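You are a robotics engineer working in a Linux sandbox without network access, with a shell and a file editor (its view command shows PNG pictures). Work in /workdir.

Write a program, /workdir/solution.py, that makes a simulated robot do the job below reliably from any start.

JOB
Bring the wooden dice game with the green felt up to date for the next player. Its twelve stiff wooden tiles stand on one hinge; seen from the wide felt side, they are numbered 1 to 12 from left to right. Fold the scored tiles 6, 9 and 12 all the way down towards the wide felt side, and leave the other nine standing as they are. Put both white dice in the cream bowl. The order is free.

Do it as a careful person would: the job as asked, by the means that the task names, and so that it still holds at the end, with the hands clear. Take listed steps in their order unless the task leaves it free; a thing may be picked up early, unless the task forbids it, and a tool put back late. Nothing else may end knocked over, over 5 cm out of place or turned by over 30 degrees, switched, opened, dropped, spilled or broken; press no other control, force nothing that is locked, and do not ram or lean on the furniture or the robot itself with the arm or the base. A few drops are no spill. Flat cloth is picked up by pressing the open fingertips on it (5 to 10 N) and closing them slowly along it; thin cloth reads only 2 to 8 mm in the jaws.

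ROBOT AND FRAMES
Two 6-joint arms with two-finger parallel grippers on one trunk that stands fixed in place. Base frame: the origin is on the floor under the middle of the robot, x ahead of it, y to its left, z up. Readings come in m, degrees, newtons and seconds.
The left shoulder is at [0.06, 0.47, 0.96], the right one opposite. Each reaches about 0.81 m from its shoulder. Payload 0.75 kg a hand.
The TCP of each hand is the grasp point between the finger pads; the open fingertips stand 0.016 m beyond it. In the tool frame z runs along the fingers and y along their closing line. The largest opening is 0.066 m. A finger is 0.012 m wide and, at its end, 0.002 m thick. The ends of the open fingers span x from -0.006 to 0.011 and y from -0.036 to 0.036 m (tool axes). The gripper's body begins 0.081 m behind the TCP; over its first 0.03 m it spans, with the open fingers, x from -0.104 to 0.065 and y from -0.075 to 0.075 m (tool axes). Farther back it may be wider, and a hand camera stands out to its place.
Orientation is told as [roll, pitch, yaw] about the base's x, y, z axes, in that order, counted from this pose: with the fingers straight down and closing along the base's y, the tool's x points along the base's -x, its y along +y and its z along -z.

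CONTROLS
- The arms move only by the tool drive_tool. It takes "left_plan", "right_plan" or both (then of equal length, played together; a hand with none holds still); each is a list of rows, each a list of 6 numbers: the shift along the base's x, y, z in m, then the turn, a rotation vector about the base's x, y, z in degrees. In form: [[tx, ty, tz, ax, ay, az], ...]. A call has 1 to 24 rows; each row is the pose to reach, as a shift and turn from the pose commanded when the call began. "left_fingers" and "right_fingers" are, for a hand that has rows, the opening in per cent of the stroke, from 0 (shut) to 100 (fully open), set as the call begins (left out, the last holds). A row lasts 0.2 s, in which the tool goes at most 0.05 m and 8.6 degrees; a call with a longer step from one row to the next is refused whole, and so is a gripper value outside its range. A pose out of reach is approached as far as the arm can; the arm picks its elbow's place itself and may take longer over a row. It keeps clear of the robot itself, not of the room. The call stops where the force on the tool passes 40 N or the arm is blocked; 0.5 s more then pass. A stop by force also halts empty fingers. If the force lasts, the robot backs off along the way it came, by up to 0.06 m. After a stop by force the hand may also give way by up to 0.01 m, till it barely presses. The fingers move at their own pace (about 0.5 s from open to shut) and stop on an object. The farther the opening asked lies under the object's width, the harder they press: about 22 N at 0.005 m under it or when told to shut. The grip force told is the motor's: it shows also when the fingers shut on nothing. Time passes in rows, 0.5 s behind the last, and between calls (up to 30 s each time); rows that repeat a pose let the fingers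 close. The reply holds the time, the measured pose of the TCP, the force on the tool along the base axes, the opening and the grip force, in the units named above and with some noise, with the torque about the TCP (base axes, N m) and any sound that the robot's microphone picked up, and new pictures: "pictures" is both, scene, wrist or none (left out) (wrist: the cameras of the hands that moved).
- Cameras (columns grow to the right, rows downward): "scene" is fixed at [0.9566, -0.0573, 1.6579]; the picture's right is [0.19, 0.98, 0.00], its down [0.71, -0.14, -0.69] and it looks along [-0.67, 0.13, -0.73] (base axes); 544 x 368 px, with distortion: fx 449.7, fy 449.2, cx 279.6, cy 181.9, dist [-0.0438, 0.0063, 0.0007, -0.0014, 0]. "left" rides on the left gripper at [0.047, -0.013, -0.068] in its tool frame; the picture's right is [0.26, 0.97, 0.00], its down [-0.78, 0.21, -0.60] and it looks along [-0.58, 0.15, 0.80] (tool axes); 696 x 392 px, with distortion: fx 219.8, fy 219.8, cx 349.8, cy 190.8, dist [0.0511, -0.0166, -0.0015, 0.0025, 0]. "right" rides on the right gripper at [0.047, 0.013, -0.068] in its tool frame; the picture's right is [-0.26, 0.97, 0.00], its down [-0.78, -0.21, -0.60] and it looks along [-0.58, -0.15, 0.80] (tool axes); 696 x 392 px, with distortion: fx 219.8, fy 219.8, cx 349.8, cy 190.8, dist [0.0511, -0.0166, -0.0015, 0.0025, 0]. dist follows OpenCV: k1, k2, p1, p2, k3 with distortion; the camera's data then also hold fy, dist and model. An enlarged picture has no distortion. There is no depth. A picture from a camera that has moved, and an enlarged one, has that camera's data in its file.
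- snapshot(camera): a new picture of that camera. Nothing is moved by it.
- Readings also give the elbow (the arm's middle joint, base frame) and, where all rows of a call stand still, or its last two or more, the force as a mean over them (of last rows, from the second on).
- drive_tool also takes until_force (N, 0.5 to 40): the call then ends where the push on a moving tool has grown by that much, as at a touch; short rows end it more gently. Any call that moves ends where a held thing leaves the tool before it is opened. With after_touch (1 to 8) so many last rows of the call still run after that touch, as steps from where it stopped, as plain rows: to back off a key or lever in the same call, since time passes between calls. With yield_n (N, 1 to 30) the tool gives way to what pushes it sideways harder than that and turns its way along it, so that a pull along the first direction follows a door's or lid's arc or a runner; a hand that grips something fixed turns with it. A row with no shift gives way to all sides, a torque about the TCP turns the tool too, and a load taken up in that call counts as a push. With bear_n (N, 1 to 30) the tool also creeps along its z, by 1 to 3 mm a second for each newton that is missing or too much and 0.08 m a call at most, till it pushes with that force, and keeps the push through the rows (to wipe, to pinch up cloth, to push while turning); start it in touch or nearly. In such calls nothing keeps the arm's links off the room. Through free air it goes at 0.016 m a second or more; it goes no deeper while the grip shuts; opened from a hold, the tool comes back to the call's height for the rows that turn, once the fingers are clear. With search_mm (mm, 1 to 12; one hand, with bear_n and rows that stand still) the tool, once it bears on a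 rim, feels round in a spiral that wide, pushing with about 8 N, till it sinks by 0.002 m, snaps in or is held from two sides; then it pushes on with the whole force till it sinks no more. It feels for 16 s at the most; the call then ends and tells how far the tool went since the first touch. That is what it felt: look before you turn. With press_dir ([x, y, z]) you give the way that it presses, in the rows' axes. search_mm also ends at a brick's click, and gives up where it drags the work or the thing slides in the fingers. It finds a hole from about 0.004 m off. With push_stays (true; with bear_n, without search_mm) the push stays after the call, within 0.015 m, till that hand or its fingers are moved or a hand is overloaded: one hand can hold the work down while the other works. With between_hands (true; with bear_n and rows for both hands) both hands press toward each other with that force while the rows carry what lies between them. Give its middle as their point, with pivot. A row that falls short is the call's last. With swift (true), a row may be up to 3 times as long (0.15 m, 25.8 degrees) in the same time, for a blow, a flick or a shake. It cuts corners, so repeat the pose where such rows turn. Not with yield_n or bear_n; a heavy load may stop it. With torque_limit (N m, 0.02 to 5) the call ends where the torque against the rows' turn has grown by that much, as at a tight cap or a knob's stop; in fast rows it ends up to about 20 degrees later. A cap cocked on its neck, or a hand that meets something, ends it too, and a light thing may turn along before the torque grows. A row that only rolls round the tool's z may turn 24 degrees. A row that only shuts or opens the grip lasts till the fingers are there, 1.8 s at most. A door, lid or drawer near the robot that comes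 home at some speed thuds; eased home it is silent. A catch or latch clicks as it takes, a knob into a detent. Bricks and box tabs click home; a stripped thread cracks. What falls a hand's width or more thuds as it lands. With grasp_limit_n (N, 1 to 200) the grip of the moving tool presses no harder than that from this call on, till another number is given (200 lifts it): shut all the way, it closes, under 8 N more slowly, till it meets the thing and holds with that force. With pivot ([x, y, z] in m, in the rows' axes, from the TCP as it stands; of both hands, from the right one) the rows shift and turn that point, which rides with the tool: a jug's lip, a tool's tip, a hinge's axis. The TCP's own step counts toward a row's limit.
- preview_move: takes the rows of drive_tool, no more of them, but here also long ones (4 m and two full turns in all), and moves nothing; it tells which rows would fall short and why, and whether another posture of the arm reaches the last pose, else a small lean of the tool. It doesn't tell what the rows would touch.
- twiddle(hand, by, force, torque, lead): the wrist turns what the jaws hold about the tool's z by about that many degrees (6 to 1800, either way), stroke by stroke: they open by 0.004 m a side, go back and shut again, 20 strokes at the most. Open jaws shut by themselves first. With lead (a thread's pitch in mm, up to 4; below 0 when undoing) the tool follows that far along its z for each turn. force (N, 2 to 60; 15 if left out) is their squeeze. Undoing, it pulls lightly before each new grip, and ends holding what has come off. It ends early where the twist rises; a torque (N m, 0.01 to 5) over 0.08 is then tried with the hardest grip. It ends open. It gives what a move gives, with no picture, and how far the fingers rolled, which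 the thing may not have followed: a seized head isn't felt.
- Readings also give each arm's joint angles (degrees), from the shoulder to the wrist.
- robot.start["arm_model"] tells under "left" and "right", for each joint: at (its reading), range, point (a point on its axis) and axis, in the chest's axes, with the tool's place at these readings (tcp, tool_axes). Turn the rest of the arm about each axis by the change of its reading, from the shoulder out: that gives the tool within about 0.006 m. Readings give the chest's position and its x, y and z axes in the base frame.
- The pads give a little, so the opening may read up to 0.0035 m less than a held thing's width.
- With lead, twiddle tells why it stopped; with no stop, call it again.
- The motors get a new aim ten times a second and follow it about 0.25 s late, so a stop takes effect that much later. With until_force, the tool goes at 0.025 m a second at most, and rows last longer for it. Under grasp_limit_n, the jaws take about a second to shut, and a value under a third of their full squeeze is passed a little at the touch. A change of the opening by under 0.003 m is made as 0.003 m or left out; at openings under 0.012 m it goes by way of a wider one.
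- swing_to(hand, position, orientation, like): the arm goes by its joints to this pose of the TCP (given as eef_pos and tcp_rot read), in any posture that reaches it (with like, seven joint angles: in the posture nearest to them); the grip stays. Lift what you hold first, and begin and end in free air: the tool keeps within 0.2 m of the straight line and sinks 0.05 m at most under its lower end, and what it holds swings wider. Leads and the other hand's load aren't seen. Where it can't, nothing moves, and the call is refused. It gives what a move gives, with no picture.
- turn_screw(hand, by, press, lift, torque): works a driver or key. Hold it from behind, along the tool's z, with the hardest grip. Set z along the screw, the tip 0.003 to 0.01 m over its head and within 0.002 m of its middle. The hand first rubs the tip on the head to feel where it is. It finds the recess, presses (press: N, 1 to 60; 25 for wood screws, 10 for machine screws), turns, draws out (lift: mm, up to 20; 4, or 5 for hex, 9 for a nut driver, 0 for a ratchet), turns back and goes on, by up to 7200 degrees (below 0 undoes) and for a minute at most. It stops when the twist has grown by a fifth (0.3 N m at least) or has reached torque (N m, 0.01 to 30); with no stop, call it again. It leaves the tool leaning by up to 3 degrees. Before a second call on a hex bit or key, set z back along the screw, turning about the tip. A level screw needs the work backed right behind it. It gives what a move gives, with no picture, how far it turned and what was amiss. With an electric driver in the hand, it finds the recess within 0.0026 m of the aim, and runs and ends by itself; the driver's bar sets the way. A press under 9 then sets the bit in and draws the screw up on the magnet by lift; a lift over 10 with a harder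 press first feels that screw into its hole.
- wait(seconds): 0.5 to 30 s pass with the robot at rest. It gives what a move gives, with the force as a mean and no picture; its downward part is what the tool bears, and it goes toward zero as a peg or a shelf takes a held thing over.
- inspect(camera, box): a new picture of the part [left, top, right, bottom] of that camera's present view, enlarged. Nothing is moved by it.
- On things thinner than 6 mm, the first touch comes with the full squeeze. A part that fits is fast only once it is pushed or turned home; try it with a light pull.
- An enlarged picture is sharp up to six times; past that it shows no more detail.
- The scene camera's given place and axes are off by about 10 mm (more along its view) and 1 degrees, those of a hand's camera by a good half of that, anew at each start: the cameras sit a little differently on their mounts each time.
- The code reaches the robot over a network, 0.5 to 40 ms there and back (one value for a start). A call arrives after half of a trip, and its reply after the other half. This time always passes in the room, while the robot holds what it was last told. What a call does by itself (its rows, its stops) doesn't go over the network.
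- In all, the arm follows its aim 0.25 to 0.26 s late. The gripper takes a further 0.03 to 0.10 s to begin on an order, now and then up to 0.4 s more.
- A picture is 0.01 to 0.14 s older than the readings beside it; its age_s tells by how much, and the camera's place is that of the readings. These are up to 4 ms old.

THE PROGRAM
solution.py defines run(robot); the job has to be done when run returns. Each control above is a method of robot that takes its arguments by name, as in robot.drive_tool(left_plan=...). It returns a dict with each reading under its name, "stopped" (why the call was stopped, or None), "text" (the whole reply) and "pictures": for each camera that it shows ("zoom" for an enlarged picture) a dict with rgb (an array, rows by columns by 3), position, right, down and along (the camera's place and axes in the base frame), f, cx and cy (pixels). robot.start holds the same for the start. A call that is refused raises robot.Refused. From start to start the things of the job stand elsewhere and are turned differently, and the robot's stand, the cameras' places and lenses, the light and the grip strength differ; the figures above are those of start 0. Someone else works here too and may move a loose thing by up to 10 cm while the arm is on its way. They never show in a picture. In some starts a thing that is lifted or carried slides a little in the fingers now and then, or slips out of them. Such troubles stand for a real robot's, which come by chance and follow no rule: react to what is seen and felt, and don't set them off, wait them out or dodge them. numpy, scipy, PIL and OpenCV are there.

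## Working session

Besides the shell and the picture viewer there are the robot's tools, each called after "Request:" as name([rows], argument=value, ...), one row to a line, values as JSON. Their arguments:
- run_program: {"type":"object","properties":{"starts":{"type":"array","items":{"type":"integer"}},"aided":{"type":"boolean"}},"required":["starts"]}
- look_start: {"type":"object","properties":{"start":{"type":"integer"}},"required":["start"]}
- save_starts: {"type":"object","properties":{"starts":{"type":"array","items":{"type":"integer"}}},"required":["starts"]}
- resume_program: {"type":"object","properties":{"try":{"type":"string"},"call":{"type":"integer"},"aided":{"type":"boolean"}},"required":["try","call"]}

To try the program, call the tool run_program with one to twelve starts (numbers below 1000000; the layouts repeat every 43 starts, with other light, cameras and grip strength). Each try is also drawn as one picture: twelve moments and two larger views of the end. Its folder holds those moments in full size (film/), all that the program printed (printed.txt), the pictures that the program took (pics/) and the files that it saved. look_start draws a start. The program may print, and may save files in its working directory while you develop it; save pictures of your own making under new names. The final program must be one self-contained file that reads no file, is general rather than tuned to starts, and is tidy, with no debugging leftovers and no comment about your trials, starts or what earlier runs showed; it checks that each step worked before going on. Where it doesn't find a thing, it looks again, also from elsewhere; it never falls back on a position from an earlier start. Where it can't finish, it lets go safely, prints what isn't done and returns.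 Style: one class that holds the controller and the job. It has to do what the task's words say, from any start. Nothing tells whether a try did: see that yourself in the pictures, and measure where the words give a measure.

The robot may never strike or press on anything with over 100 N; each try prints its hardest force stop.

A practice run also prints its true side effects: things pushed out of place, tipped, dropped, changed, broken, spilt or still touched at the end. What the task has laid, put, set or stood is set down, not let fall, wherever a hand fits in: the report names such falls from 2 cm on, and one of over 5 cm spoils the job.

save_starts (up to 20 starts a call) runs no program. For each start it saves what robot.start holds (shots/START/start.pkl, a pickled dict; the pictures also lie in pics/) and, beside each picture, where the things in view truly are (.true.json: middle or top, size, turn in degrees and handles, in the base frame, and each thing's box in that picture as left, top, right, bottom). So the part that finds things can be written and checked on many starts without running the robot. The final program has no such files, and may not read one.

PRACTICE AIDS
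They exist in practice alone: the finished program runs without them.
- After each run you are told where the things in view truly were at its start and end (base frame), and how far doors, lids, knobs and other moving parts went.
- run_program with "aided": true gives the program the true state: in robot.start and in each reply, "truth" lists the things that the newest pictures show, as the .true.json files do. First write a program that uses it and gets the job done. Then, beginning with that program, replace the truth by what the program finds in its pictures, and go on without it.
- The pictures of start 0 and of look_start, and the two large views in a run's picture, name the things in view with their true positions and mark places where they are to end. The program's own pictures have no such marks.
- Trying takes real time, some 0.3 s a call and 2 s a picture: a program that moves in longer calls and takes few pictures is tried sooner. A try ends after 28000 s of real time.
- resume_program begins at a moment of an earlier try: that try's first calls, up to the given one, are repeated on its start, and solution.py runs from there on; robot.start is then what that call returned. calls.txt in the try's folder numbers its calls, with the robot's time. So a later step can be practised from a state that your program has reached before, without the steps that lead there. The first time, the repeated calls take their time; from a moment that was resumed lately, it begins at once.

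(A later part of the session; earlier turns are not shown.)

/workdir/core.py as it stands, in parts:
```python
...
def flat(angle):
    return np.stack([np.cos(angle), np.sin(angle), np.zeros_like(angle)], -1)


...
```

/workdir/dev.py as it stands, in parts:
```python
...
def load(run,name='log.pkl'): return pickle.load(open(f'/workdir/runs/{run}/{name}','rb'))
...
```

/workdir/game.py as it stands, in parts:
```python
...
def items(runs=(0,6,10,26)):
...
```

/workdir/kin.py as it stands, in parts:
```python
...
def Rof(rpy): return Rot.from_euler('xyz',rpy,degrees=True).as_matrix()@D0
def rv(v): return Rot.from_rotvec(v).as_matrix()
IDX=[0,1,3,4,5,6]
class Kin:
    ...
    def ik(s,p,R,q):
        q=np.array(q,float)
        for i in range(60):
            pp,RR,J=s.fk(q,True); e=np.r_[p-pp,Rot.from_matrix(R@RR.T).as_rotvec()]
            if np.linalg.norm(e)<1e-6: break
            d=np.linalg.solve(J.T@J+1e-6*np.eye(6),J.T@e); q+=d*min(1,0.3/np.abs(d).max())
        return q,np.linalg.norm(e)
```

```bash
cd /workdir && cat runs/006_start0/printed.txt; cat runs/006_start0/trace.txt | cut -c1-220
```

```text
0/0 >> find_game
1/1 grip right 0.066 0.066
2/1 move right [0.452, -0.234, 1.12] err [-4.3, -3.0, 0.5] F [-17.0, -11.0, -13.0]
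2/1 grip right 0.066 0.066
3/2     finger fit([0.4489, -0.2381, 1.1326] yaw 180 skew [0.1, -0.1, -0.3] n 59 sh 0.87)
4/3     game_o fit([0.515, -0.2372, 0.9214] yaw -1 skew [-0.8, 0.4, -0.0] n 227 sh 0.95)
4/3     game_o fit([0.514, -0.2392, 0.9215] yaw -1 skew [-0.1, 0.2, 0.0] n 294 sh 0.97)
4/3 fit_game {2:0 3:0 4:0 5:0 6:0 7:0 8:0 9:0 10:0 11:0 12:12} [0.5153, -0.2365, 0.922] -1.019 bias [0.9, -0.5, 0.0]
4/3 >> push_tile 12 ((-0.036, 0.03), (-0.014, 0.031), (0.008, 0.029), (0.023, 0.02), (0.032, 0.007), (0.034, -
4/3 cheapest plan(left cost 43.6 gap 12.7 tilt 36 head 5 end [0.4819, -0.0929, 0.946])
4/3 cheapest plan(right cost 2.2 gap 5.6 tilt 9 head -1 end [0.4819, -0.0929, 0.946])
5/3 move right [0.4279, -0.092, 1.045] err [3.8, -1.2, -2.6] F [-19.0, -20.0, -12.0]
6/3 grip right 0 0
7/4     game_o fit([0.5132, -0.2381, 0.9232] yaw -1 skew [0.1, -0.2, -0.0] n 133 sh 0.92)
7/4     game_o fit([0.5139, -0.2371, 0.9218] yaw -1 skew [-0.3, 0.1, -0.0] n 186 sh 0.92)
7/4 fit_game {2:2 3:2 4:0 5:0 6:0 7:0 8:0 9:0 10:0 11:0 12:0} [0.5136, -0.2373, 0.9218] -0.989 bias [1.1, -0.5, -0.0]
10/4 move right [0.41, -0.0925, 1.0058] err [-0.8, -0.6, -0.4] F [2.0, 1.0, -8.0]
11/5     game_o fit([0.5126, -0.2374, 0.9228] yaw -1 skew [0.1, -0.2, 0.0] n 95 sh 0.91)
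11/5     game_o fit([0.5131, -0.237, 0.9216] yaw -1 skew [-0.2, 0.0, -0.0] n 131 sh 0.94)
11/5 fit_game {4:0 5:2 6:55 7:0 8:12} [0.5129, -0.2372, 0.9216] -0.8275 bias [1.2, -0.4, -0.0]
13/5 move right [0.409, -0.0927, 0.9796] err [-0.3, 0.7, -0.5] F [18.0, 20.0, 6.0]
16/5 move right [0.431, -0.093, 0.9806] err [2.8, -0.7, 12.0] F [-6.0, -7.0, 17.0]
19/5 STOPPED stopped in row 2 (right hand): the force on the tool passed its limit at 40 N (the reading
19/5 move right [0.453, -0.0933, 0.9786] err [6.4, 1.3, 8.5] F [16.0, 14.0, 7.0]
21/5 move right [0.468, -0.0935, 0.9696] err [0.3, 0.1, -0.6] F [-21.0, -20.0, -9.0]
22/5 move right [0.477, -0.0936, 0.9566] err [-1.2, -1.1, -0.2] F [-21.0, -18.0, -6.0]
25/5 move right [0.479, -0.0937, 0.9456] err [2.0, 1.7, 2.7] F [12.0, 10.0, 11.0]
27/5 move right [0.479, -0.0937, 1.0196] err [1.4, 0.5, 1.2] F [-19.0, -18.0, -10.0]
29/5 move right [0.425, -0.0929, 1.0446] err [1.5, 0.8, 0.9] F [18.0, 18.0, 7.0]
29/5 grip right 0 0
30/6     game_o fit([0.5126, -0.2379, 0.9221] yaw -1 skew [0.2, -0.1, -0.0] n 113 sh 0.77)
30/6     game_o fit([0.513, -0.2373, 0.9214] yaw -1 skew [-0.1, 0.1, -0.0] n 148 sh 0.73)
30/6     game_o fit([0.5125, -0.238, 0.9223] yaw -1 skew [0.2, -0.1, 0.0] n 113 sh 0.77)
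30/6     game_o fit([0.5131, -0.2371, 0.9213] yaw -1 skew [-0.2, 0.1, -0.0] n 148 sh 0.73)
30/6     game_o fit([0.5127, -0.2377, 0.9219] yaw -1 skew [0.1, -0.1, -0.0] n 113 sh 0.77)
30/6     game_o fit([0.513, -0.2374, 0.9214] yaw -1 skew [-0.1, 0.1, 0.0] n 148 sh 0.73)
30/6 fit_game {2:0 3:0 4:0 5:0 6:0 7:0 8:0 9:0 10:0 11:0} [0.5128, -0.2377, 0.9217] -0.9939 bias [1.1, -0.4, -0.0]
30/6 >> push_tile 9 ((-0.036, 0.03), (-0.014, 0.031), (0.008, 0.029), (0.023, 0.02), (0.032, 0.007), (0.034, -
30/6 cheapest plan(left cost 4329.6 gap 0.3 tilt 36 head -10 end [0.478, -0.172, 0.9457])
30/6 cheapest plan(right cost 0.0 gap 8.8 tilt 0 head -1 end [0.478, -0.172, 0.9457])
31/6 move right [0.424, -0.1711, 1.0447] err [0.8, 2.0, 2.7] F [20.0, 17.0, 8.0]
31/6 grip right 0 0
32/7     game_o fit([0.5137, -0.2384, 0.9231] yaw -1 skew [0.2, -0.2, 0.0] n 159 sh 0.91)
32/7     game_o fit([0.5143, -0.237, 0.9226] yaw -1 skew [-0.3, 0.1, -0.0] n 219 sh 0.89)
32/7 fit_game {2:5 3:0 4:0 5:0 6:0 7:0 8:0 9:0 10:0 11:0 12:117} [0.514, -0.2374, 0.9226] -0.8316 bias [1.2, -0.4, -0.0]
34/7 move right [0.4089, -0.1709, 1.0066] err [-1.2, -1.8, 1.9] F [15.0, 11.0, 6.0]
35/8     game_o fit([0.5141, -0.2376, 0.9232] yaw -1 skew [0.1, 0.0, 0.0] n 84 sh 0.95)
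35/8     game_o fit([0.5142, -0.2371, 0.9228] yaw -1 skew [-0.1, 0.1, -0.0] n 117 sh 0.91)
35/8 fit_game {3:0 4:0 5:0} [0.5142, -0.2373, 0.9229] -0.6714 bias [1.2, -0.4, -0.0]
40/8 move right [0.409, -0.1711, 0.9809] err [-0.0, -0.6, -1.1] F [-14.0, -14.0, -6.0]
41/8 move right [0.431, -0.1713, 0.9819] err [-0.8, 1.2, -1.6] F [-18.0, -14.0, -6.0]
42/8 move right [0.453, -0.1716, 0.9799] err [0.3, -0.5, -1.3] F [-20.0, -14.0, -9.0]
43/8 move right [0.468, -0.1717, 0.9709] err [-1.3, 0.2, 1.7] F [-22.0, -15.0, -8.0]
44/8 move right [0.477, -0.1719, 0.9579] err [-1.4, -0.5, 0.9] F [-21.0, -14.0, -5.0]
47/8 move right [0.479, -0.1719, 0.9469] err [2.2, 0.5, 0.6] F [25.0, 17.0, 16.0]
48/8 move right [0.479, -0.1719, 1.0209] err [-4.4, -4.1, -6.4] F [-24.0, -17.0, -12.0]
49/8 move right [0.475, -0.1757, 1.037] err [0.3, 0.5, 0.3] F [-25.0, -19.0, -13.0]
51/8 move right [0.425, -0.1712, 1.0459] err [-1.5, 0.6, 0.8] F [21.0, 17.0, 10.0]
51/8 grip right 0 0
52/9     game_o fit([0.5129, -0.2387, 0.923] yaw -1 skew [0.3, -0.3, -0.0] n 163 sh 0.96)
52/9     game_o fit([0.5137, -0.237, 0.9228] yaw -1 skew [-0.3, 0.1, -0.0] n 212 sh 0.90)
52/9 fit_game {2:5 3:0 4:0 5:0 6:0 7:0 8:0 10:0 11:0 12:117} [0.513, -0.2377, 0.9227] -0.7083 bias [1.1, -0.2, -0.0]
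52/9 >> push_tile 6 ((-0.036, 0.03), (-0.014, 0.031), (0.008, 0.029), (0.023, 0.02), (0.032, 0.007), (0.034, -
52/9 cheapest plan(left cost 16862.2 gap 0.9 tilt 36 head -10 end [0.4769, -0.2503, 0.9467])
52/9 cheapest plan(right cost 0.0 gap 8.8 tilt 0 head -1 end [0.4769, -0.2503, 0.9467])
53/9 move right [0.4229, -0.2496, 1.0457] err [0.3, 0.3, 4.3] F [18.0, 12.0, 9.0]
53/9 grip right 0 0
54/10     game_o fit([0.514, -0.2378, 0.9225] yaw -1 skew [0.0, 0.2, 0.0] n 168 sh 0.94)
54/10     game_o fit([0.5136, -0.2378, 0.9224] yaw -1 skew [0.0, 0.0, -0.0] n 217 sh 0.89)
54/10 fit_game {2:0 3:0 4:0 5:0 6:0 7:0 8:0 9:120 10:0 11:5 12:120} [0.514, -0.2378, 0.9227] -0.6449 bias [1.1, -0.4, -0.0]
59/10 move right [0.4079, -0.2496, 1.0067] err [-0.4, 0.5, 0.7] F [-10.0, -6.0, -2.0]
60/11     game_o fit([0.5135, -0.2398, 0.9232] yaw -0 skew [0.7, 0.4, 0.0] n 108 sh 0.99)
60/11     game_o fit([0.5129, -0.2364, 0.9223] yaw -1 skew [-0.6, -0.3, -0.0] n 127 sh 0.89)
60/11 fit_game {9:120 10:0 11:0 12:120} [0.5134, -0.2375, 0.9228] -0.5076 bias [1.0, -0.4, -0.0]
62/11 move right [0.4073, -0.2496, 0.9808] err [0.9, 0.6, -0.9] F [2.0, 2.0, 7.0]
64/11 move right [0.4293, -0.2497, 0.9818] err [0.5, 0.5, -0.6] F [-16.0, -9.0, -6.0]
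65/11 move right [0.4513, -0.2499, 0.9798] err [-1.1, 1.1, 0.8] F [-17.0, -9.0, -7.0]
66/11 move right [0.4663, -0.2501, 0.9708] err [-1.0, -0.8, -1.3] F [-17.0, -8.0, -5.0]
67/11 move right [0.4753, -0.2502, 0.9578] err [0.5, -1.4, 2.2] F [-14.0, -7.0, -2.0]
69/11 move right [0.4773, -0.2502, 0.9468] err [2.2, 0.8, 0.9] F [11.0, 5.0, 13.0]
70/11 move right [0.4773, -0.2502, 1.0208] err [-3.2, -0.8, -8.6] F [-16.0, -10.0, -9.0]
71/11 move right [0.4748, -0.2506, 1.037] err [0.4, 0.5, 3.3] F [-22.0, -12.0, -12.0]
73/11 move right [0.4233, -0.2497, 1.0458] err [-1.9, 0.3, -1.0] F [20.0, 11.0, 8.0]
73/11 grip right 0 0
74/12     game_o fit([0.5138, -0.2388, 0.9225] yaw -1 skew [0.3, -0.1, -0.0] n 178 sh 0.94)
74/12     game_o fit([0.514, -0.2368, 0.923] yaw -1 skew [-0.4, 0.0, -0.0] n 211 sh 0.85)
74/12 fit_game {2:0 3:0 4:0 5:0 7:0 8:0 9:120 10:0 11:7 12:120} [0.5138, -0.2374, 0.9228] -0.6165 bias [1.1, -0.3, -0.0]
74/12 >> park left
74/12 move left [0.3001, 0.47, 1.142] err [-2.4, 0.7, 6.1] F [0.0, -0.0, 0.0]
74/12 >> park right
75/12 move right [0.3001, -0.47, 1.142] err [1.4, 1.2, 9.4] F [4.0, 1.0, -2.0]
75/12 >> find_bowl
76/13     rim_ou fit([0.3921, -0.4282, 0.9214] yaw -0 skew [-0.2, -1.9, -0.0] n 27 sh 0.33)
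76/13     rim_ou fit([0.4784, 0.5255, 0.9218] yaw -0 skew [-0.4, -0.1, 0.0] n 24 sh 0.28)
76/13     rim_ou fit([0.491, 0.4897, 0.922] yaw -0 skew [0.1, -0.1, 0.0] n 22 sh 0.22)
76/13 fit_bowl scene False None
78/13 move right [0.3, -0.08, 1.122] err [0.6, 0.5, -0.1] F [-13.0, -20.0, -17.0]
79/14     rim_ou fit([0.2717, 0.1751, 0.9221] yaw -0 skew [-0.2, 0.4, -0.0] n 29 sh 0.35)
79/14     rim_ou fit([0.4921, -0.2706, 0.9221] yaw 0 skew [-0.3, 0.0, 0.0] n 11 sh 0.14)
79/14 fit_bowl right False None
79/14 >> park right
80/14 move right [0.3001, -0.47, 1.142] err [5.7, 1.8, 1.4] F [11.0, 2.0, 7.0]
81/14 move left [0.3, 0.12, 1.122] err [-3.4, 1.3, -2.0] F [-10.0, 16.0, -14.0]
81/14 grip left 0.066 0.066
82/15     finger fit([0.2915, 0.1191, 1.1387] yaw 162 skew [-0.3, -0.1, 0.4] n 68 sh 1.00)
83/16     rim_ou fit([0.8101, 0.1231, 0.9215] yaw -0 skew [-0.4, 0.6, 0.0] n 65 sh 0.54)
83/16     rim_ou fit([0.819, 0.1109, 0.922] yaw -0 skew [0.8, 0.9, -0.0] n 60 sh 0.50)
83/16     rim_ou fit([0.5413, 0.0443, 0.9223] yaw -0 skew [1.9, -2.3, -0.0] n 108 sh 0.90)
83/16 fit_bowl left True [0.5413, 0.0443, 0.9223]
83/16 >> find_dice
85/18     die_ou fit([0.4185, 0.1596, 0.9355] yaw 44 skew [0.8, 0.9, 0.0] n 70 sh 0.97)
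85/18 fit_die scene [0.39, 0.176, 0.93] True
86/19     die_ou fit([0.4245, 0.0695, 0.9339] yaw 75 skew [-0.1, 0.8, -0.0] n 62 sh 0.86)
86/19 fit_die scene [0.402, 0.072, 0.93] True
86/19 cheapest plan(left cost 0.0 gap 21.1 tilt 0 head -46 end [0.4185, 0.1596, 0.931])
86/19 cheapest plan(left cost 4.2 gap 7.0 tilt 24 head -25 end [0.5434, 0.0311, 0.9382])
86/19 cheapest plan(right cost 144.5 gap 12.2 tilt 40 head 54 end [0.4202, 0.1619, 0.9321])
86/19 cheapest plan(right cost 17.9 gap 0.6 tilt 44 head 67 end [0.5555, 0.047, 0.949])
86/19 >> pick left fit([0.4185, 0.1596, 0.9355] yaw 44 skew [0.8, 0.9, 0.0] n 70 sh 0.97)
86/19 grip left 0.066 0.066
86/19 cheapest plan(left cost 0.0 gap 21.1 tilt 0 head -46 end [0.4185, 0.1596, 0.931])
87/19 move left [0.4185, 0.1596, 1.037] err [0.8, 0.2, 2.0] F [-5.0, 4.0, 1.0]
89/21     die_ou fit([0.4287, 0.1674, 0.9367] yaw -3 skew [0.0, -0.0, -0.0] n 14 sh 0.19)
89/21 fit_die left [0.4185, 0.1596, 0.9355] False
90/22     die_ou fit([0.4369, 0.134, 0.93] yaw 83 skew [-0.0, 0.0, 0.0] n 2 sh 0.03)
90/22 fit_die left [0.432, 0.132, 0.93] False
91/23     die_ou fit([0.3866, 0.1708, 0.93] yaw 41 skew [0.2, 0.9, 0.0] n 58 sh 0.81)
91/23 fit_die left [0.384, 0.174, 0.93] True
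91/23 cheapest plan(left cost 0.0 gap 15.6 tilt 0 head -49 end [0.3866, 0.1708, 0.9255])
93/23 move left [0.3866, 0.1708, 1.037] err [-0.4, 1.9, -0.3] F [16.0, -12.0, 7.0]
95/25     die_ou fit([0.3856, 0.1717, 0.9291] yaw 41 skew [-0.8, -0.3, 0.0] n 61 sh 0.85)
95/25 fit_die left [0.388, 0.17, 0.93] True
95/25 cheapest plan(left cost 0.0 gap 14.6 tilt 0 head -49 end [0.3856, 0.1717, 0.9246])
96/25 grip left 0.044 0.0439
96/25 move left [0.3856, 0.1717, 1.037] err [0.1, 0.9, -0.3] F [11.0, -11.0, 3.0]
101/25 move left [0.3856, 0.1717, 0.9596] err [-0.4, 1.0, 1.0] F [-10.0, 9.0, -5.0]
103/27     die_ou fit([0.3812, 0.1673, 0.9285] yaw 40 skew [1.7, -2.4, 0.0] n 71 sh 0.99)
103/27 fit_die left [0.3856, 0.1717, 0.9291] True
105/27 move left [0.3812, 0.1673, 0.936] err [-0.7, -1.3, -0.8] F [3.0, -1.0, 6.0]
107/29     die_ou fit([0.3817, 0.1664, 0.928] yaw 40 skew [1.7, -1.4, 0.0] n 71 sh 0.99)
107/29 fit_die left [0.3812, 0.1673, 0.9285] True
108/29 move left [0.3817, 0.1664, 0.9235] err [-0.7, -0.8, 0.1] F [2.0, -2.0, 6.0]
109/29 grip left 0 0.0151
111/29 move left [0.3803, 0.1657, 1.035] err [0.6, 0.3, -2.3] F [2.0, -3.0, -6.0]
111/29 >> put_in_bowl left
111/29 cheapest plan(left cost 4.2 gap 7.0 tilt 24 head -25 end [0.5434, 0.0311, 0.9382])
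113/29 move left [0.5112, 0.0597, 1.035] err [-0.2, -2.5, 1.0] F [-22.0, 19.0, -11.0]
114/30     rim_ou fit([0.5453, 0.0476, 0.9187] yaw 0 skew [3.0, -2.4, 0.0] n 61 sh 0.92)
114/30 fit_bowl left True [0.5453, 0.0476, 0.9187]
115/31 pips_in_bowl [[45, -17]]
115/31 cheapest plan(left cost 4.2 gap 7.0 tilt 24 head -25 end [0.5475, 0.0344, 0.9345])
115/31 move left [0.5138, 0.0638, 1.035] err [-2.8, -6.7, 1.0] F [-22.0, 19.0, -11.0]
118/31 move left [0.5269, 0.0524, 0.996] err [2.3, 0.3, -0.7] F [-22.0, 20.0, -10.0]
119/32     rim_ou fit([0.5455, 0.0477, 0.9178] yaw 0 skew [3.0, -2.6, 0.0] n 49 sh 1.00)
119/32 fit_bowl left True [0.5455, 0.0477, 0.9178]
120/32 move left [0.5477, 0.0345, 0.9337] err [-1.0, 0.2, 0.2] F [-16.0, 15.0, -3.0]
120/32 >> release left
121/32 grip left 0.028 0.0281
123/32 move left [0.5135, 0.0632, 1.035] err [0.6, -1.0, 5.8] F [25.0, -21.0, 11.0]
124/32 grip left 0.066 0.066
125/33     rim_ou fit([0.5452, 0.0482, 0.9186] yaw 0 skew [2.9, -2.3, 0.0] n 83 sh 0.91)
125/33 fit_bowl left True [0.5452, 0.0482, 0.9186]
126/34 pips_in_bowl [[-5, -2], [-3, -11], [4, 0], [8, -12]]
126/34 >> park left
128/34 move left [0.3001, 0.47, 1.14] err [-2.1, 1.9, 4.5] F [11.0, 2.0, 10.0]
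128/34 >> find_bowl
129/35     rim_ou fit([0.3909, -0.4268, 0.9195] yaw 0 skew [-0.1, -1.8, -0.0] n 26 sh 0.30)
129/35     rim_ou fit([0.4901, 0.4932, 0.9201] yaw -0 skew [0.1, -0.0, 0.0] n 26 sh 0.26)
129/35     rim_ou fit([0.478, 0.5362, 0.92] yaw -0 skew [0.1, -0.3, -0.0] n 18 sh 0.24)
129/35 fit_bowl scene False [0.5452, 0.0482, 0.9186]
130/35 move left [0.42, 0.12, 1.12] err [0.1, 3.6, -3.1] F [-14.0, 15.0, -14.0]
131/36     rim_ou fit([0.544, 0.0489, 0.921] yaw -0 skew [2.4, -2.2, -0.0] n 112 sh 1.00)
131/36 fit_bowl left True [0.544, 0.0489, 0.921]
131/36 >> find_dice
133/38     die_ou fit([0.4253, 0.0702, 0.9323] yaw 75 skew [-0.1, 0.9, -0.0] n 61 sh 0.85)
133/38 fit_die scene [0.4, 0.072, 0.928] True
133/38 cheapest plan(left cost 0.9 gap 17.3 tilt 12 head -15 end [0.4262, 0.07, 0.9279])
133/38 cheapest plan(left cost 4.0 gap 7.0 tilt 24 head -25 end [0.5462, 0.0357, 0.9369])
133/38 cheapest plan(right cost 5.7 gap 7.8 tilt 32 head 65 end [0.4263, 0.0724, 0.9285])
133/38 cheapest plan(right cost 18.4 gap 0.6 tilt 44 head 67 end [0.5581, 0.0516, 0.9478])
133/38 >> pick left fit([0.4253, 0.0702, 0.9323] yaw 75 skew [-0.1, 0.9, -0.0] n 61 sh 0.85)
133/38 grip left 0.066 0.066
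133/38 cheapest plan(left cost 0.9 gap 17.3 tilt 12 head -15 end [0.4262, 0.07, 0.9279])
134/38 move left [0.4042, 0.0759, 1.035] err [-2.3, -1.4, 3.8] F [2.0, -2.0, 6.0]
136/40     die_ou fit([0.442, 0.0596, 0.928] yaw 0 skew [-0.0, -0.0, -0.0] n 1 sh 0.01)
136/40 fit_die left [0.432, 0.054, 0.928] False
137/41     die_ou fit([0.4382, 0.0565, 0.9322] yaw -0 skew [-0.0, 0.0, -0.0] n 2 sh 0.03)
137/41 fit_die left [0.4253, 0.0702, 0.9323] False
138/42     die_ou fit([0.3932, 0.0633, 0.929] yaw 73 skew [2.3, -2.5, 0.0] n 69 sh 0.96)
138/42 fit_die left [0.396, 0.068, 0.928] True
138/42 cheapest plan(left cost 0.6 gap 14.9 tilt 8 head -17 end [0.3938, 0.0632, 0.9246])
139/42 move left [0.379, 0.0677, 1.035] err [0.6, 2.2, -4.3] F [-14.0, 19.0, -10.0]
141/44     die_ou fit([0.3933, 0.0613, 0.9294] yaw 73 skew [0.4, -0.1, 0.0] n 70 sh 0.97)
141/44 fit_die left [0.39, 0.062, 0.928] True
141/44 cheapest plan(left cost 0.6 gap 15.3 tilt 8 head -17 end [0.3939, 0.0611, 0.9249])
142/44 grip left 0.044 0.0439
142/44 move left [0.3791, 0.0656, 1.035] err [0.6, 4.8, -4.3] F [-1.0, 2.0, 2.0]
144/44 move left [0.3892, 0.0625, 0.9596] err [0.2, -0.1, -2.4] F [2.0, -5.0, 6.0]
146/46     die_ou fit([0.3932, 0.0612, 0.9288] yaw 73 skew [0.3, 0.2, 0.0] n 72 sh 1.00)
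146/46 fit_die left [0.3933, 0.0613, 0.9294] True
147/46 move left [0.3922, 0.0615, 0.9362] err [-0.5, 0.5, 2.0] F [2.0, -4.0, 7.0]
149/48     die_ou fit([0.3929, 0.0615, 0.9286] yaw 73 skew [0.5, 0.2, 0.0] n 72 sh 1.00)
149/48 fit_die left [0.3932, 0.0612, 0.9288] True
150/48 move left [0.3935, 0.0613, 0.9241] err [-0.0, -0.4, -0.0] F [2.0, -3.0, 7.0]
151/48 grip left 0 0.0149
153/48 move left [0.378, 0.066, 1.0356] err [-0.0, -1.0, -1.9] F [0.0, 0.0, -8.0]
153/48 >> put_in_bowl left
153/48 cheapest plan(left cost 4.0 gap 7.0 tilt 24 head -25 end [0.5462, 0.0357, 0.9369])
155/48 move left [0.5131, 0.0646, 1.0356] err [1.6, -0.6, 3.2] F [-9.0, 8.0, -0.0]
156/49     rim_ou fit([0.5447, 0.0478, 0.9191] yaw -0 skew [0.5, -0.0, -0.0] n 56 sh 0.90)
156/49 fit_bowl left True [0.5447, 0.0478, 0.9191]
157/50 pips_in_bowl [[-9, -6], [0, -4], [-7, -16], [4, -16], [47, -10]]
157/50 cheapest plan(left cost 7.0 gap 6.0 tilt 24 head -57 end [0.5453, 0.0585, 0.945])
159/50 move left [0.5149, 0.085, 1.0356] err [2.8, 0.6, 0.2] F [18.0, -16.0, 6.0]
162/50 move left [0.5279, 0.0736, 0.9966] err [-0.3, -1.6, -2.9] F [1.0, -3.0, 4.0]
163/51     rim_ou fit([0.5448, 0.0482, 0.9183] yaw 0 skew [0.3, -0.1, 0.0] n 55 sh 0.87)
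163/51 fit_bowl left True [0.5448, 0.0482, 0.9183]
165/51 move left [0.5454, 0.059, 0.9442] err [1.2, 0.1, -0.2] F [-22.0, 17.0, -6.0]
165/51 >> release left
166/51 grip left 0.028 0.0281
168/51 move left [0.5155, 0.0854, 1.0356] err [1.2, -1.8, -1.4] F [-1.0, 0.0, -8.0]
169/51 grip left 0.066 0.066
170/52     rim_ou fit([0.5447, 0.0487, 0.9188] yaw 0 skew [0.4, 0.1, 0.0] n 107 sh 1.00)
170/52 fit_bowl left True [0.5447, 0.0487, 0.9188]
171/53 pips_in_bowl [[-2, 18], [-1, 19], [5, 22], [10, 23], [3, 14], [-1, -1], [-9, -5], [0, -6], [-8, -16], [
171/53 >> park left
173/53 move left [0.3001, 0.47, 1.1406] err [0.4, 1.8, 4.2] F [11.0, -1.0, 11.0]
```

View /workdir/runs/006_start0/film.png

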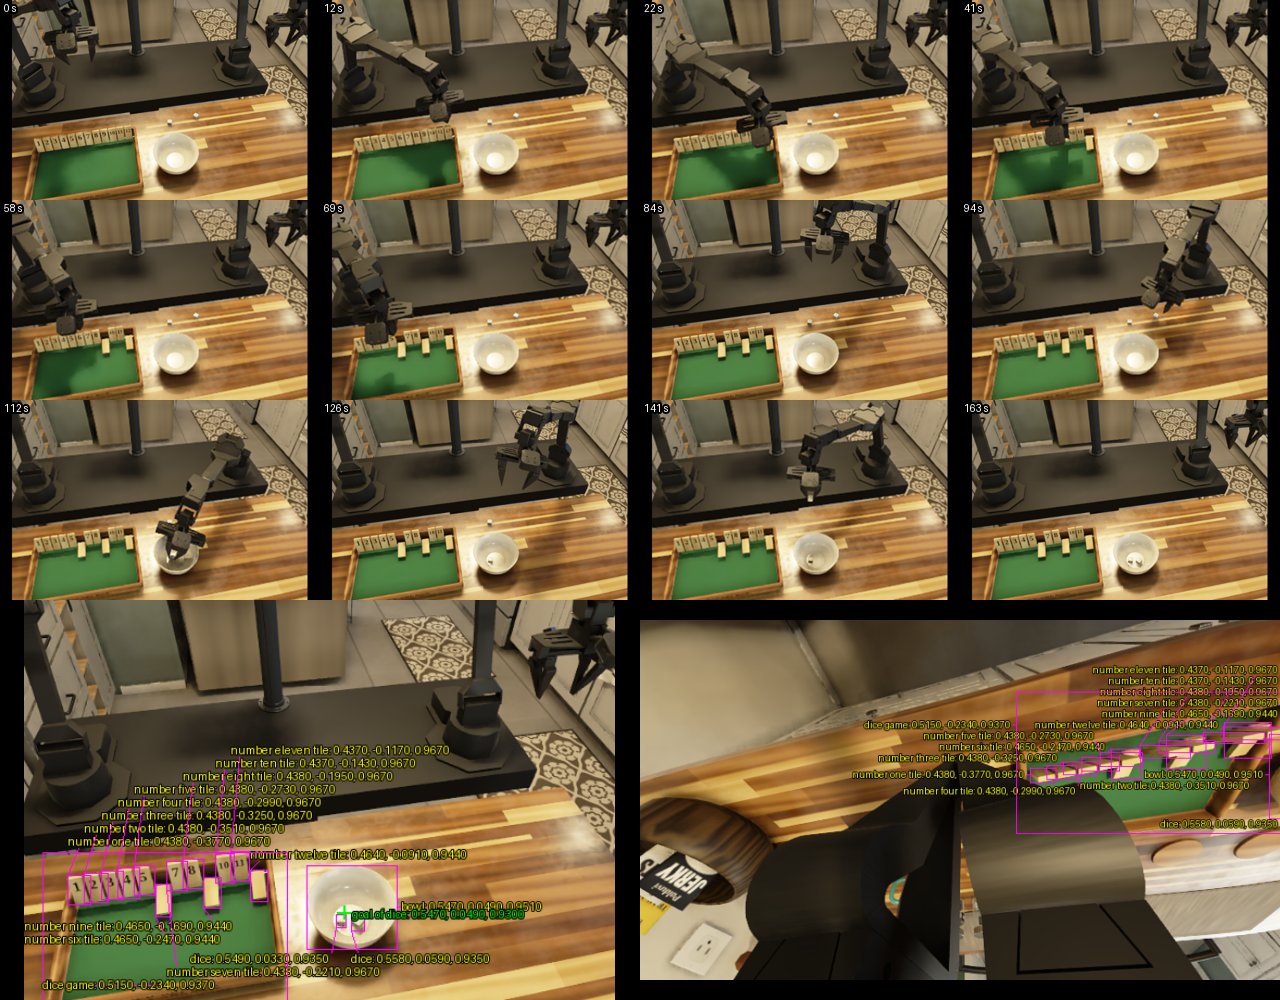

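```bash
cd /workdir && cat > calls.py <<'E'
import sys,pickle,numpy as np
np.set_printoptions(precision=4,suppress=True,linewidth=200)
run=sys.argv[1]; a,b=int(sys.argv[2]),int(sys.argv[3])
st,log=pickle.load(open(f'runs/{run}/log.pkl','rb'))
for i,(n,k,r) in enumerate(log):
    if a<=i+1<=b:
        if n=='drive_tool':
            h='left' if 'left_plan' in k else 'right'
            p=np.array(k[h+'_plan'])
            print(i+1,h[0],len(p),'rows',np.round(p[-1,:3]*1000,1),np.round(p[-1,3:],1),{x:y for x,y in k.items() if 'plan' not in x},'->',np.array(r[h+'_eef_pos']),r[h+'_tcp_rot'],'F',np.round(r[h+'_contact_force']),'op',r[h+'_opening'],'t',r['t'],r['stopped'] or '', r.get('sound') or '')
        else: print(i+1,n,k)
E
python3 calls.py 006_start0 8 30; python3 calls.py 006_start0 35 47; grep -n "" runs/006_start0/calls.txt | sed -n 15,22p | cut -c1-400; python3 -c "
import pickle
st,log=pickle.load(open('runs/006_start0/log.pkl','rb'))
print(log[17][2].get('text') or log[16][2].get('text')); print(log[17][2].keys())"
```

```text
8 r 2 rows [-22.4  -0.6 -36.4] [-0.2  0.2  0.1] {} -> [ 0.4132 -0.0923  1.0052] [3.9, -5.0, -1.2] F [19. 20.  5.] op 0.0 t 8.2  
9 r 1 rows [-2.9 -1.6 16.7] [ 1.1 -1.1  0.1] {} -> [ 0.4097 -0.0942  1.0186] [4.7, -5.8, -1.2] F [ 1.  0. -8.] op 0.0 t 8.9  
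10 r 1 rows [0.6 0.3 3.3] [ 0.3 -0.3 -0. ] {} -> [ 0.4095 -0.0945  1.0215] [4.8, -6.0, -1.2] F [ 2.  1. -8.] op 0.0 t 9.7  
11 snapshot {'camera': 'right'}
12 r 3 rows [ -0.3   0.4 -25.8] [ 0.1 -0.2 -0. ] {} -> [ 0.4092 -0.0931  1.0016] [5.2, -6.4, -1.2] F [19. 19.  5.] op 0.0 t 11.2  
13 r 1 rows [ 0.  -1.  -5.9] [-0.2  0.2 -0.1] {} -> [ 0.4089 -0.0934  0.9952] [5.3, -6.4, -1.2] F [18. 20.  6.] op 0.0 t 11.9  
14 r 4 rows [22.3 -1.   1.5] [-0.3  0.2 -0.1] {} -> [ 0.4257 -0.0974  1.0124] [6.3, -7.6, -1.4] F [-17. -17.  -8.] op 0.0 t 13.3  
15 r 3 rows [  5.5   3.  -15.7] [-1.3  1.4  0. ] {} -> [ 0.432  -0.0951  1.0084] [5.8, -7.1, -1.6] F [-17. -17.   2.] op 0.0 t 14.5  
16 r 2 rows [ -0.8   0.7 -11.7] [-0.8  0.9  0.3] {} -> [ 0.4337 -0.0953  1.0087] [5.7, -7.1, -1.5] F [-6. -7. 17.] op 0.0 t 15.4  
17 r 5 rows [ 19.5   0.6 -14. ] [-0.7  0.9  0.2] {} -> [ 0.4604 -0.0952  1.0084] [6.4, -8.5, -1.7] F [-12. -18.  14.] op 0.0 t 17.0  
18 r 3 rows [ -7.2   0.5 -13.7] [-1.4  2.3  0.3] {} -> [ 0.4605 -0.0954  1.0083] [6.5, -8.3, -1.7] F [ 9.  2. 34.] op 0.0 t 18.1  
19 r 3 rows [ -7.3   0.7 -13.6] [-1.5  2.1  0.3] {} -> [ 0.4591 -0.0938  1.0032] [6.4, -7.9, -1.6] F [16. 14.  7.] op 0.0 t 19.0 stopped in row 2 (right hand): the force on the tool passed its limit at 40 N (the readings are from after the stop); the commanded pose is now the measured one 
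20 r 4 rows [  9.1  -1.1 -17.5] [-1.4  1.7  0.2] {} -> [ 0.4668 -0.0977  0.9957] [5.4, -7.1, -1.6] F [-20. -18.  -9.] op 0.0 t 20.3  
21 r 2 rows [  1.4   2.8 -10. ] [-0.4  0.9  0.3] {} -> [ 0.4685 -0.0948  0.9851] [4.9, -6.3, -1.1] F [-21. -20.  -9.] op 0.0 t 21.3  
22 r 3 rows [  8.7  -0.2 -12.4] [ 0.1  0.1 -0.1] {} -> [ 0.4761 -0.096   0.9725] [4.6, -5.9, -1.2] F [-21. -18.  -6.] op 0.0 t 22.4  
23 r 2 rows [  3.1   0.9 -10.8] [ 0.3 -0.3 -0. ] {} -> [ 0.4811 -0.0932  0.9666] [5.4, -6.8, -1.3] F [5. 5. 7.] op 0.0 t 23.4  
24 r 1 rows [-1.9 -1.9 -4.9] [-0.4  0.6  0. ] {} -> [ 0.4811 -0.0934  0.9643] [5.7, -6.9, -1.4] F [12. 11. 13.] op 0.0 t 24.1  
25 r 1 rows [-1.9 -1.7 -2.6] [-0.7  0.7  0.1] {} -> [ 0.481  -0.0936  0.9644] [5.7, -6.8, -1.4] F [12. 10. 11.] op 0.0 t 24.9  
26 r 5 rows [-1.8 -1.5 71.3] [-0.7  0.6  0.1] {} -> [ 0.4738 -0.1004  1.0263] [3.6, -4.7, -1.0] F [-24. -22. -11.] op 0.0 t 26.4  
27 r 1 rows [5.4 5.3 9.4] [ 1.3 -1.6 -0.1] {} -> [ 0.4807 -0.0945  1.0369] [4.7, -6.0, -1.2] F [-19. -18. -10.] op 0.0 t 27.2  
28 r 3 rows [-55.5   0.2  23.8] [ 0.2 -0.2 -0. ] {} -> [ 0.4298 -0.0903  1.0427] [3.5, -5.1, -1.0] F [24. 23. 12.] op 0.0 t 28.5  
29 r 1 rows [-4.6 -4.  18. ] [ 1.4 -1.2 -0.1] {} -> [ 0.4266 -0.0935  1.0616] [5.1, -6.5, -1.1] F [18. 18.  7.] op 0.0 t 29.3  
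30 snapshot {'camera': 'right'}
35 snapshot {'camera': 'right'}
36 r 3 rows [  1.3   1.6 -27.6] [0.  0.1 0.1] {} -> [ 0.4106 -0.1686  1.0051] [-0.5, -0.6, -1.1] F [11.  8.  7.] op 0.0 t 34.6  
37 r 1 rows [ 0.5 -2.2 -8.2] [-0.7  1.   0.1] {} -> [ 0.4096 -0.1699  1.0021] [-0.9, -0.3, -0.6] F [6. 5. 5.] op 0.0 t 35.4  
38 r 1 rows [ 1.5 -0.9 -5.2] [-0.3  0.7 -0.4] {} -> [ 0.4102 -0.1726  0.9968] [-1.3, 0.6, -1.0] F [-11.  -7.  -3.] op 0.0 t 36.1  
39 r 1 rows [0.9 1.8 0.1] [ 0.1 -0.2  0. ] {} -> [ 0.4103 -0.1724  0.9959] [-1.3, 0.7, -1.0] F [-10. -10.  -3.] op 0.0 t 36.9  
40 r 1 rows [0.8 1.6 1. ] [ 0.1 -0.3  0. ] {} -> [ 0.4111 -0.1714  0.9958] [-1.2, 0.6, -1.0] F [-14. -14.  -6.] op 0.0 t 37.6  
41 r 4 rows [22.   0.4  2.1] [ 0.  -0.2  0. ] {} -> [ 0.4322 -0.1699  0.9963] [-0.9, 0.2, -1.1] F [-18. -14.  -6.] op 0.0 t 39.2  
42 r 4 rows [22.9 -1.4 -0.4] [-0.3  0.2  0.1] {} -> [ 0.4554 -0.1718  0.9946] [-1.0, 0.4, -1.1] F [-20. -14.  -9.] op 0.0 t 40.5  
43 r 3 rows [14.7  0.3 -7.7] [-0.2  0.   0.1] {} -> [ 0.4688 -0.1713  0.9886] [-1.1, 0.5, -1.1] F [-22. -15.  -8.] op 0.0 t 41.7  
44 r 3 rows [ 10.3  -0.3 -14.7] [-0.1 -0.1  0.1] {} -> [ 0.4778 -0.172   0.9748] [-1.5, 0.7, -1.1] F [-21. -14.  -5.] op 0.0 t 42.8  
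45 r 3 rows [  3.3   0.4 -11.9] [ 0.3 -0.3  0.1] {} -> [ 0.4845 -0.1696  0.9664] [-0.9, -0.2, -0.7] F [4. 3. 8.] op 0.0 t 44.0  
46 r 1 rows [-3.4 -2.  -3.5] [-0.3  0.6 -0.3] {} -> [ 0.484  -0.1702  0.9636] [-1.0, 0.0, -0.9] F [18. 13. 14.] op 0.0 t 44.7  
47 r 1 rows [-2.9 -1.4 -0.7] [-0.2  0.4 -0.1] {} -> [ 0.4831 -0.1712  0.9635] [-0.8, -0.1, -1.3] F [25. 17. 16.] op 0.0 t 45.5  
15:15 14.5 s drive_tool
16:16 15.4 s drive_tool
17:17 17.0 s drive_tool
18:18 18.1 s drive_tool
19:19 19.0 s drive_tool
20:20 20.3 s drive_tool
21:21 21.3 s drive_tool
22:22 22.4 s drive_tool
None
dict_keys(['stopped', 't', 'left_eef_pos', 'left_tcp_rot', 'left_contact_force', 'left_torque', 'left_opening', 'left_grip_force', 'left_joint angles', 'left_elbow', 'right_eef_pos', 'right_tcp_rot', 'right_contact_force', 'right_torque', 'right_opening', 'right_grip_force', 'right_joint angles', 'right_elbow', "right joints allow a turn about the tool's z of", 'chest position', 'chest axes', 'pictures'])
```

```bash
cd /workdir && cat kin.py
python3 - <<'E'
import pickle,numpy as np
st,log=pickle.load(open('runs/006_start0/log.pkl','rb'))
print(st['arm_model']['right']); print([ (k,v) for k,v in log[17][2].items() if 'allow' in k])
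for s in range(30):
    st=pickle.load(open(f'shots/{s}/start.pkl','rb')); print(s,np.round(st['left_eef_pos'],2),np.round(st['right_eef_pos'],2),st['left_tcp_rot'],st['right_tcp_rot'],st['chest position'])
E
```

```text
import numpy as np
from scipy.spatial.transform import Rotation as Rot
D0=np.diag([-1.,1.,-1.])
def Rof(rpy): return Rot.from_euler('xyz',rpy,degrees=True).as_matrix()@D0
def rv(v): return Rot.from_rotvec(v).as_matrix()
IDX=[0,1,3,4,5,6]
class Kin:
    def __init__(s,start,h):
        m=start['arm_model'][h]; o=np.array(start['chest position'])
        s.q0=np.radians(m['at'])[IDX]; s.pt=np.array(m['point'])[IDX]+o; a=np.array(m['axis'])[IDX]; s.ax=a/np.linalg.norm(a,axis=1)[:,None]
        s.p0=np.array(m['tcp'])+o; s.R0=Rot.from_matrix(np.array(m['tool_axes']).T).as_matrix(); s.rng=np.radians(m['range'])[IDX]
    def fk(s,q,jac=False):
        R=np.eye(3); t=np.zeros(3); A=[];P=[]
        for j in range(6):
            A.append(R@s.ax[j]); P.append(R@s.pt[j]+t)
            Rj=rv(s.ax[j]*(q[j]-s.q0[j])); t=t+R@(s.pt[j]-Rj@s.pt[j]); R=R@Rj
        p=R@s.p0+t; Rt=R@s.R0
        if jac:
            A=np.array(A);P=np.array(P); return p,Rt,np.vstack([np.cross(A,p-P).T,A.T])
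        return p,Rt
    def ik(s,p,R,q):
        q=np.array(q,float)
        for i in range(60):
            pp,RR,J=s.fk(q,True); e=np.r_[p-pp,Rot.from_matrix(R@RR.T).as_rotvec()]
            if np.linalg.norm(e)<1e-6: break
            d=np.linalg.solve(J.T@J+1e-6*np.eye(6),J.T@e); q+=d*min(1,0.3/np.abs(d).max())
        return q,np.linalg.norm(e)
{'at': [48.98, 0.38, 0.0, 68.4, 0.02, 111.85, 48.9], 'range': [[-175.0, 175.0], [-104.0, 70.0], [0.0, 0.0], [2.0, 178.0], [-175.0, 175.0], [-105.0, 126.0], [-175.0, 175.0]], 'point': [[0.06, -0.47, -0.048], [0.06, -0.47, 0.0], [0.06, -0.47, 0.0], [0.1004, -0.4236, 0.2996], [0.2228, -0.2829, 0.372], [0.2839, -0.2126, 0.4082], [0.2832, -0.2134, 0.3035]], 'axis': [[0.0, 0.0, 1.0], [-0.7545, 0.6563, 0.0], [0.0, 0.0, 0.0], [-0.7545, 0.6563, 0.0], [0.6118, 0.7033, 0.362], [-0.7545, 0.6563, 0.0002], [-0.0074, -0.0081, -0.9999]], 'slides': [False, False, False, False, False, False, False], 'tcp': [0.2825, -0.2142, 0.2085], 'tool_axes': [[-1.0, -0.0007, 0.0066], [-0.0007, 1.0, -0.0081], [-0.0066, -0.0081, -0.9999]]}
[("right joints allow a turn about the tool's z of", [130.0, -220.0])]
0 [0.3  0.47 1.16] [ 0.28 -0.21  1.17] [-0.1, 0.4, 0.0] [-0.5, 0.4, 0.0] [0.0001, 0.0, 0.9601]
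1 [0.3  0.47 1.16] [ 0.29 -0.3   1.17] [-0.1, 0.4, 0.0] [-0.3, 0.4, 0.1] [-0.0001, -0.0001, 0.96]
2 [0.3  0.47 1.16] [ 0.27 -0.23  1.17] [-0.1, 0.4, -0.1] [-0.5, 0.3, 0.0] [0.0, -0.0, 0.96]
3 [0.3  0.47 1.2 ] [ 0.24 -0.34  1.2 ] [-0.1, 0.4, -0.1] [-0.3, 0.2, 0.0] [-0.0, -0.0, 0.96]
4 [0.27 0.11 1.17] [ 0.26 -0.13  1.17] [0.6, 0.3, 0.0] [-0.6, 0.4, 0.0] [-0.0001, -0.0001, 0.9599]
5 [0.3  0.47 1.17] [ 0.3  -0.2   1.17] [0.1, 0.4, 0.1] [-0.5, 0.3, 0.1] [-0.0001, 0.0001, 0.96]
6 [0.3  0.47 1.17] [ 0.29 -0.21  1.17] [0.0, 0.4, -0.1] [-0.4, 0.3, 0.0] [0.0001, 0.0, 0.9601]
7 [0.3  0.47 1.17] [ 0.3  -0.19  1.17] [0.1, 0.4, 0.1] [-0.5, 0.3, 0.0] [0.0001, 0.0001, 0.96]
8 [0.3  0.47 1.16] [ 0.27 -0.22  1.17] [0.1, 0.4, 0.1] [-0.3, 0.5, 0.1] [0.0, 0.0001, 0.96]
9 [0.3  0.47 1.19] [ 0.3  -0.29  1.2 ] [0.1, 0.4, 0.1] [-0.3, 0.4, 0.3] [0.0001, 0.0, 0.9598]
10 [0.3  0.47 1.19] [ 0.25 -0.34  1.19] [-0.1, 0.3, 0.0] [-0.3, 0.1, 0.1] [-0.0002, 0.0001, 0.9601]
11 [0.3  0.47 1.16] [ 0.29 -0.21  1.17] [0.0, 0.5, 0.0] [-0.5, 0.5, 0.0] [0.0002, -0.0, 0.96]
12 [0.3  0.47 1.19] [ 0.29 -0.31  1.2 ] [-0.1, 0.4, 0.0] [-0.4, 0.4, 0.0] [-0.0, 0.0001, 0.9602]
13 [0.3  0.47 1.17] [ 0.31 -0.37  1.17] [0.1, 0.4, 0.1] [-0.1, 0.4, 0.1] [0.0, 0.0002, 0.96]
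14 [0.28 0.09 1.17] [ 0.3  -0.19  1.17] [0.4, 0.2, 0.0] [-0.5, 0.4, 0.1] [-0.0, -0.0, 0.96]
15 [0.3  0.47 1.17] [ 0.31 -0.18  1.17] [0.0, 0.4, -0.1] [-0.6, 0.4, 0.0] [0.0002, 0.0001, 0.9599]
16 [0.3  0.47 1.17] [ 0.29 -0.21  1.17] [-0.1, 0.3, -0.1] [-0.5, 0.2, 0.1] [-0.0002, -0.0001, 0.9599]
17 [0.28 0.22 1.17] [ 0.3  -0.47  1.16] [0.4, 0.4, -0.1] [-0.1, 0.3, 0.1] [-0.0001, -0.0002, 0.9601]
18 [0.3  0.47 1.17] [ 0.28 -0.22  1.17] [0.0, 0.3, 0.1] [-0.5, 0.4, 0.1] [0.0, 0.0001, 0.9599]
19 [0.3  0.47 1.16] [ 0.3  -0.29  1.17] [0.0, 0.4, 0.1] [-0.4, 0.4, 0.0] [-0.0001, -0.0001, 0.9598]
20 [0.3  0.47 1.17] [ 0.28 -0.22  1.17] [0.0, 0.4, -0.1] [-0.5, 0.3, 0.0] [0.0, 0.0001, 0.9599]
21 [0.3  0.47 1.17] [ 0.27 -0.38  1.17] [0.1, 0.4, 0.0] [-0.2, 0.2, 0.0] [0.0001, -0.0002, 0.96]
22 [0.3  0.47 1.16] [ 0.28 -0.22  1.17] [0.0, 0.5, 0.0] [-0.3, 0.5, 0.1] [0.0001, 0.0001, 0.9599]
23 [0.3  0.47 1.16] [ 0.26 -0.14  1.17] [0.1, 0.4, 0.1] [-0.6, 0.3, 0.2] [-0.0002, -0.0, 0.96]
24 [0.3  0.47 1.19] [ 0.31 -0.28  1.19] [-0.1, 0.4, -0.1] [-0.2, 0.4, 0.0] [0.0, -0.0001, 0.96]
25 [0.3  0.47 1.17] [ 0.29 -0.21  1.17] [0.0, 0.4, 0.0] [-0.5, 0.3, 0.0] [0.0001, -0.0001, 0.96]
26 [0.3  0.47 1.17] [ 0.28 -0.32  1.17] [0.0, 0.4, 0.0] [-0.3, 0.1, 0.1] [0.0001, 0.0002, 0.96]
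27 [0.3  0.47 1.19] [ 0.28 -0.22  1.19] [0.1, 0.4, 0.0] [-0.4, 0.3, 0.1] [-0.0, 0.0001, 0.96]
28 [0.3  0.47 1.16] [ 0.3  -0.19  1.17] [0.1, 0.4, 0.1] [-0.4, 0.5, 0.0] [-0.0, 0.0001, 0.96]
29 [0.3  0.47 1.17] [ 0.3  -0.37  1.17] [-0.1, 0.5, 0.0] [-0.2, 0.2, 0.0] [0.0002, -0.0, 0.96]
```

```bash
cd /workdir && cat > slack.py <<'E'
import sys,pickle,numpy as np
from kin import *
import matplotlib; matplotlib.use('Agg'); import matplotlib.pyplot as plt
np.set_printoptions(precision=2,suppress=True,linewidth=200)
runs=sys.argv[1:]
fig,ax=plt.subplots(2,3,figsize=(16,9))
for ri,run in enumerate(runs):
  st,log=pickle.load(open(f'runs/{run}/log.pkl','rb'))
  for h in ('left','right'):
    K=Kin(st,h); qm=np.radians(st[h+'_joint angles'])[IDX]
    # commanded start unknown: take measured
    p=np.array(st[h+'_eef_pos']); R=Rof(st[h+'_tcp_rot'])
    D=[]
    for i,(n,k,r) in enumerate(log):
        if n!='drive_tool' or h+'_plan' not in k: continue
        row=np.array(k[h+'_plan'][-1]); p=p+row[:3]; R=rv(np.radians(row[3:]))@R
        q2=np.radians(r[h+'_joint angles'])[IDX]
        if r['stopped']: p=np.array(r[h+'_eef_pos']); R=Rof(r[h+'_tcp_rot'])
        qa,_=K.ik(np.array(r[h+'_eef_pos']),Rof(r[h+'_tcp_rot']),q2)
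        qc,e=K.ik(p,R,q2)
        D.append(np.r_[i+1,np.degrees(q2-qm),np.degrees(qa-qc),np.degrees(q2),e]); qm=q2
    D=np.array(D)
    if not len(D): continue
    for j in range(6):
        a=ax.flat[j]; a.scatter(np.sign(D[:,1+j])*np.abs(D[:,1+j])**0.5,D[:,7+j],s=12,label=run+h); a.set_title(str(j)); a.grid(True)
ax.flat[0].legend(); plt.tight_layout(); plt.savefig('v1.png',dpi=80)
E
python3 slack.py 006_start0
```

```text
Traceback (most recent call last):
  File "/workdir/slack.py", line 3, in <module>
    import matplotlib; matplotlib.use('Agg'); import matplotlib.pyplot as plt
    ^^^^^^^^^^^^^^^^^
ModuleNotFoundError: No module named 'matplotlib'
```

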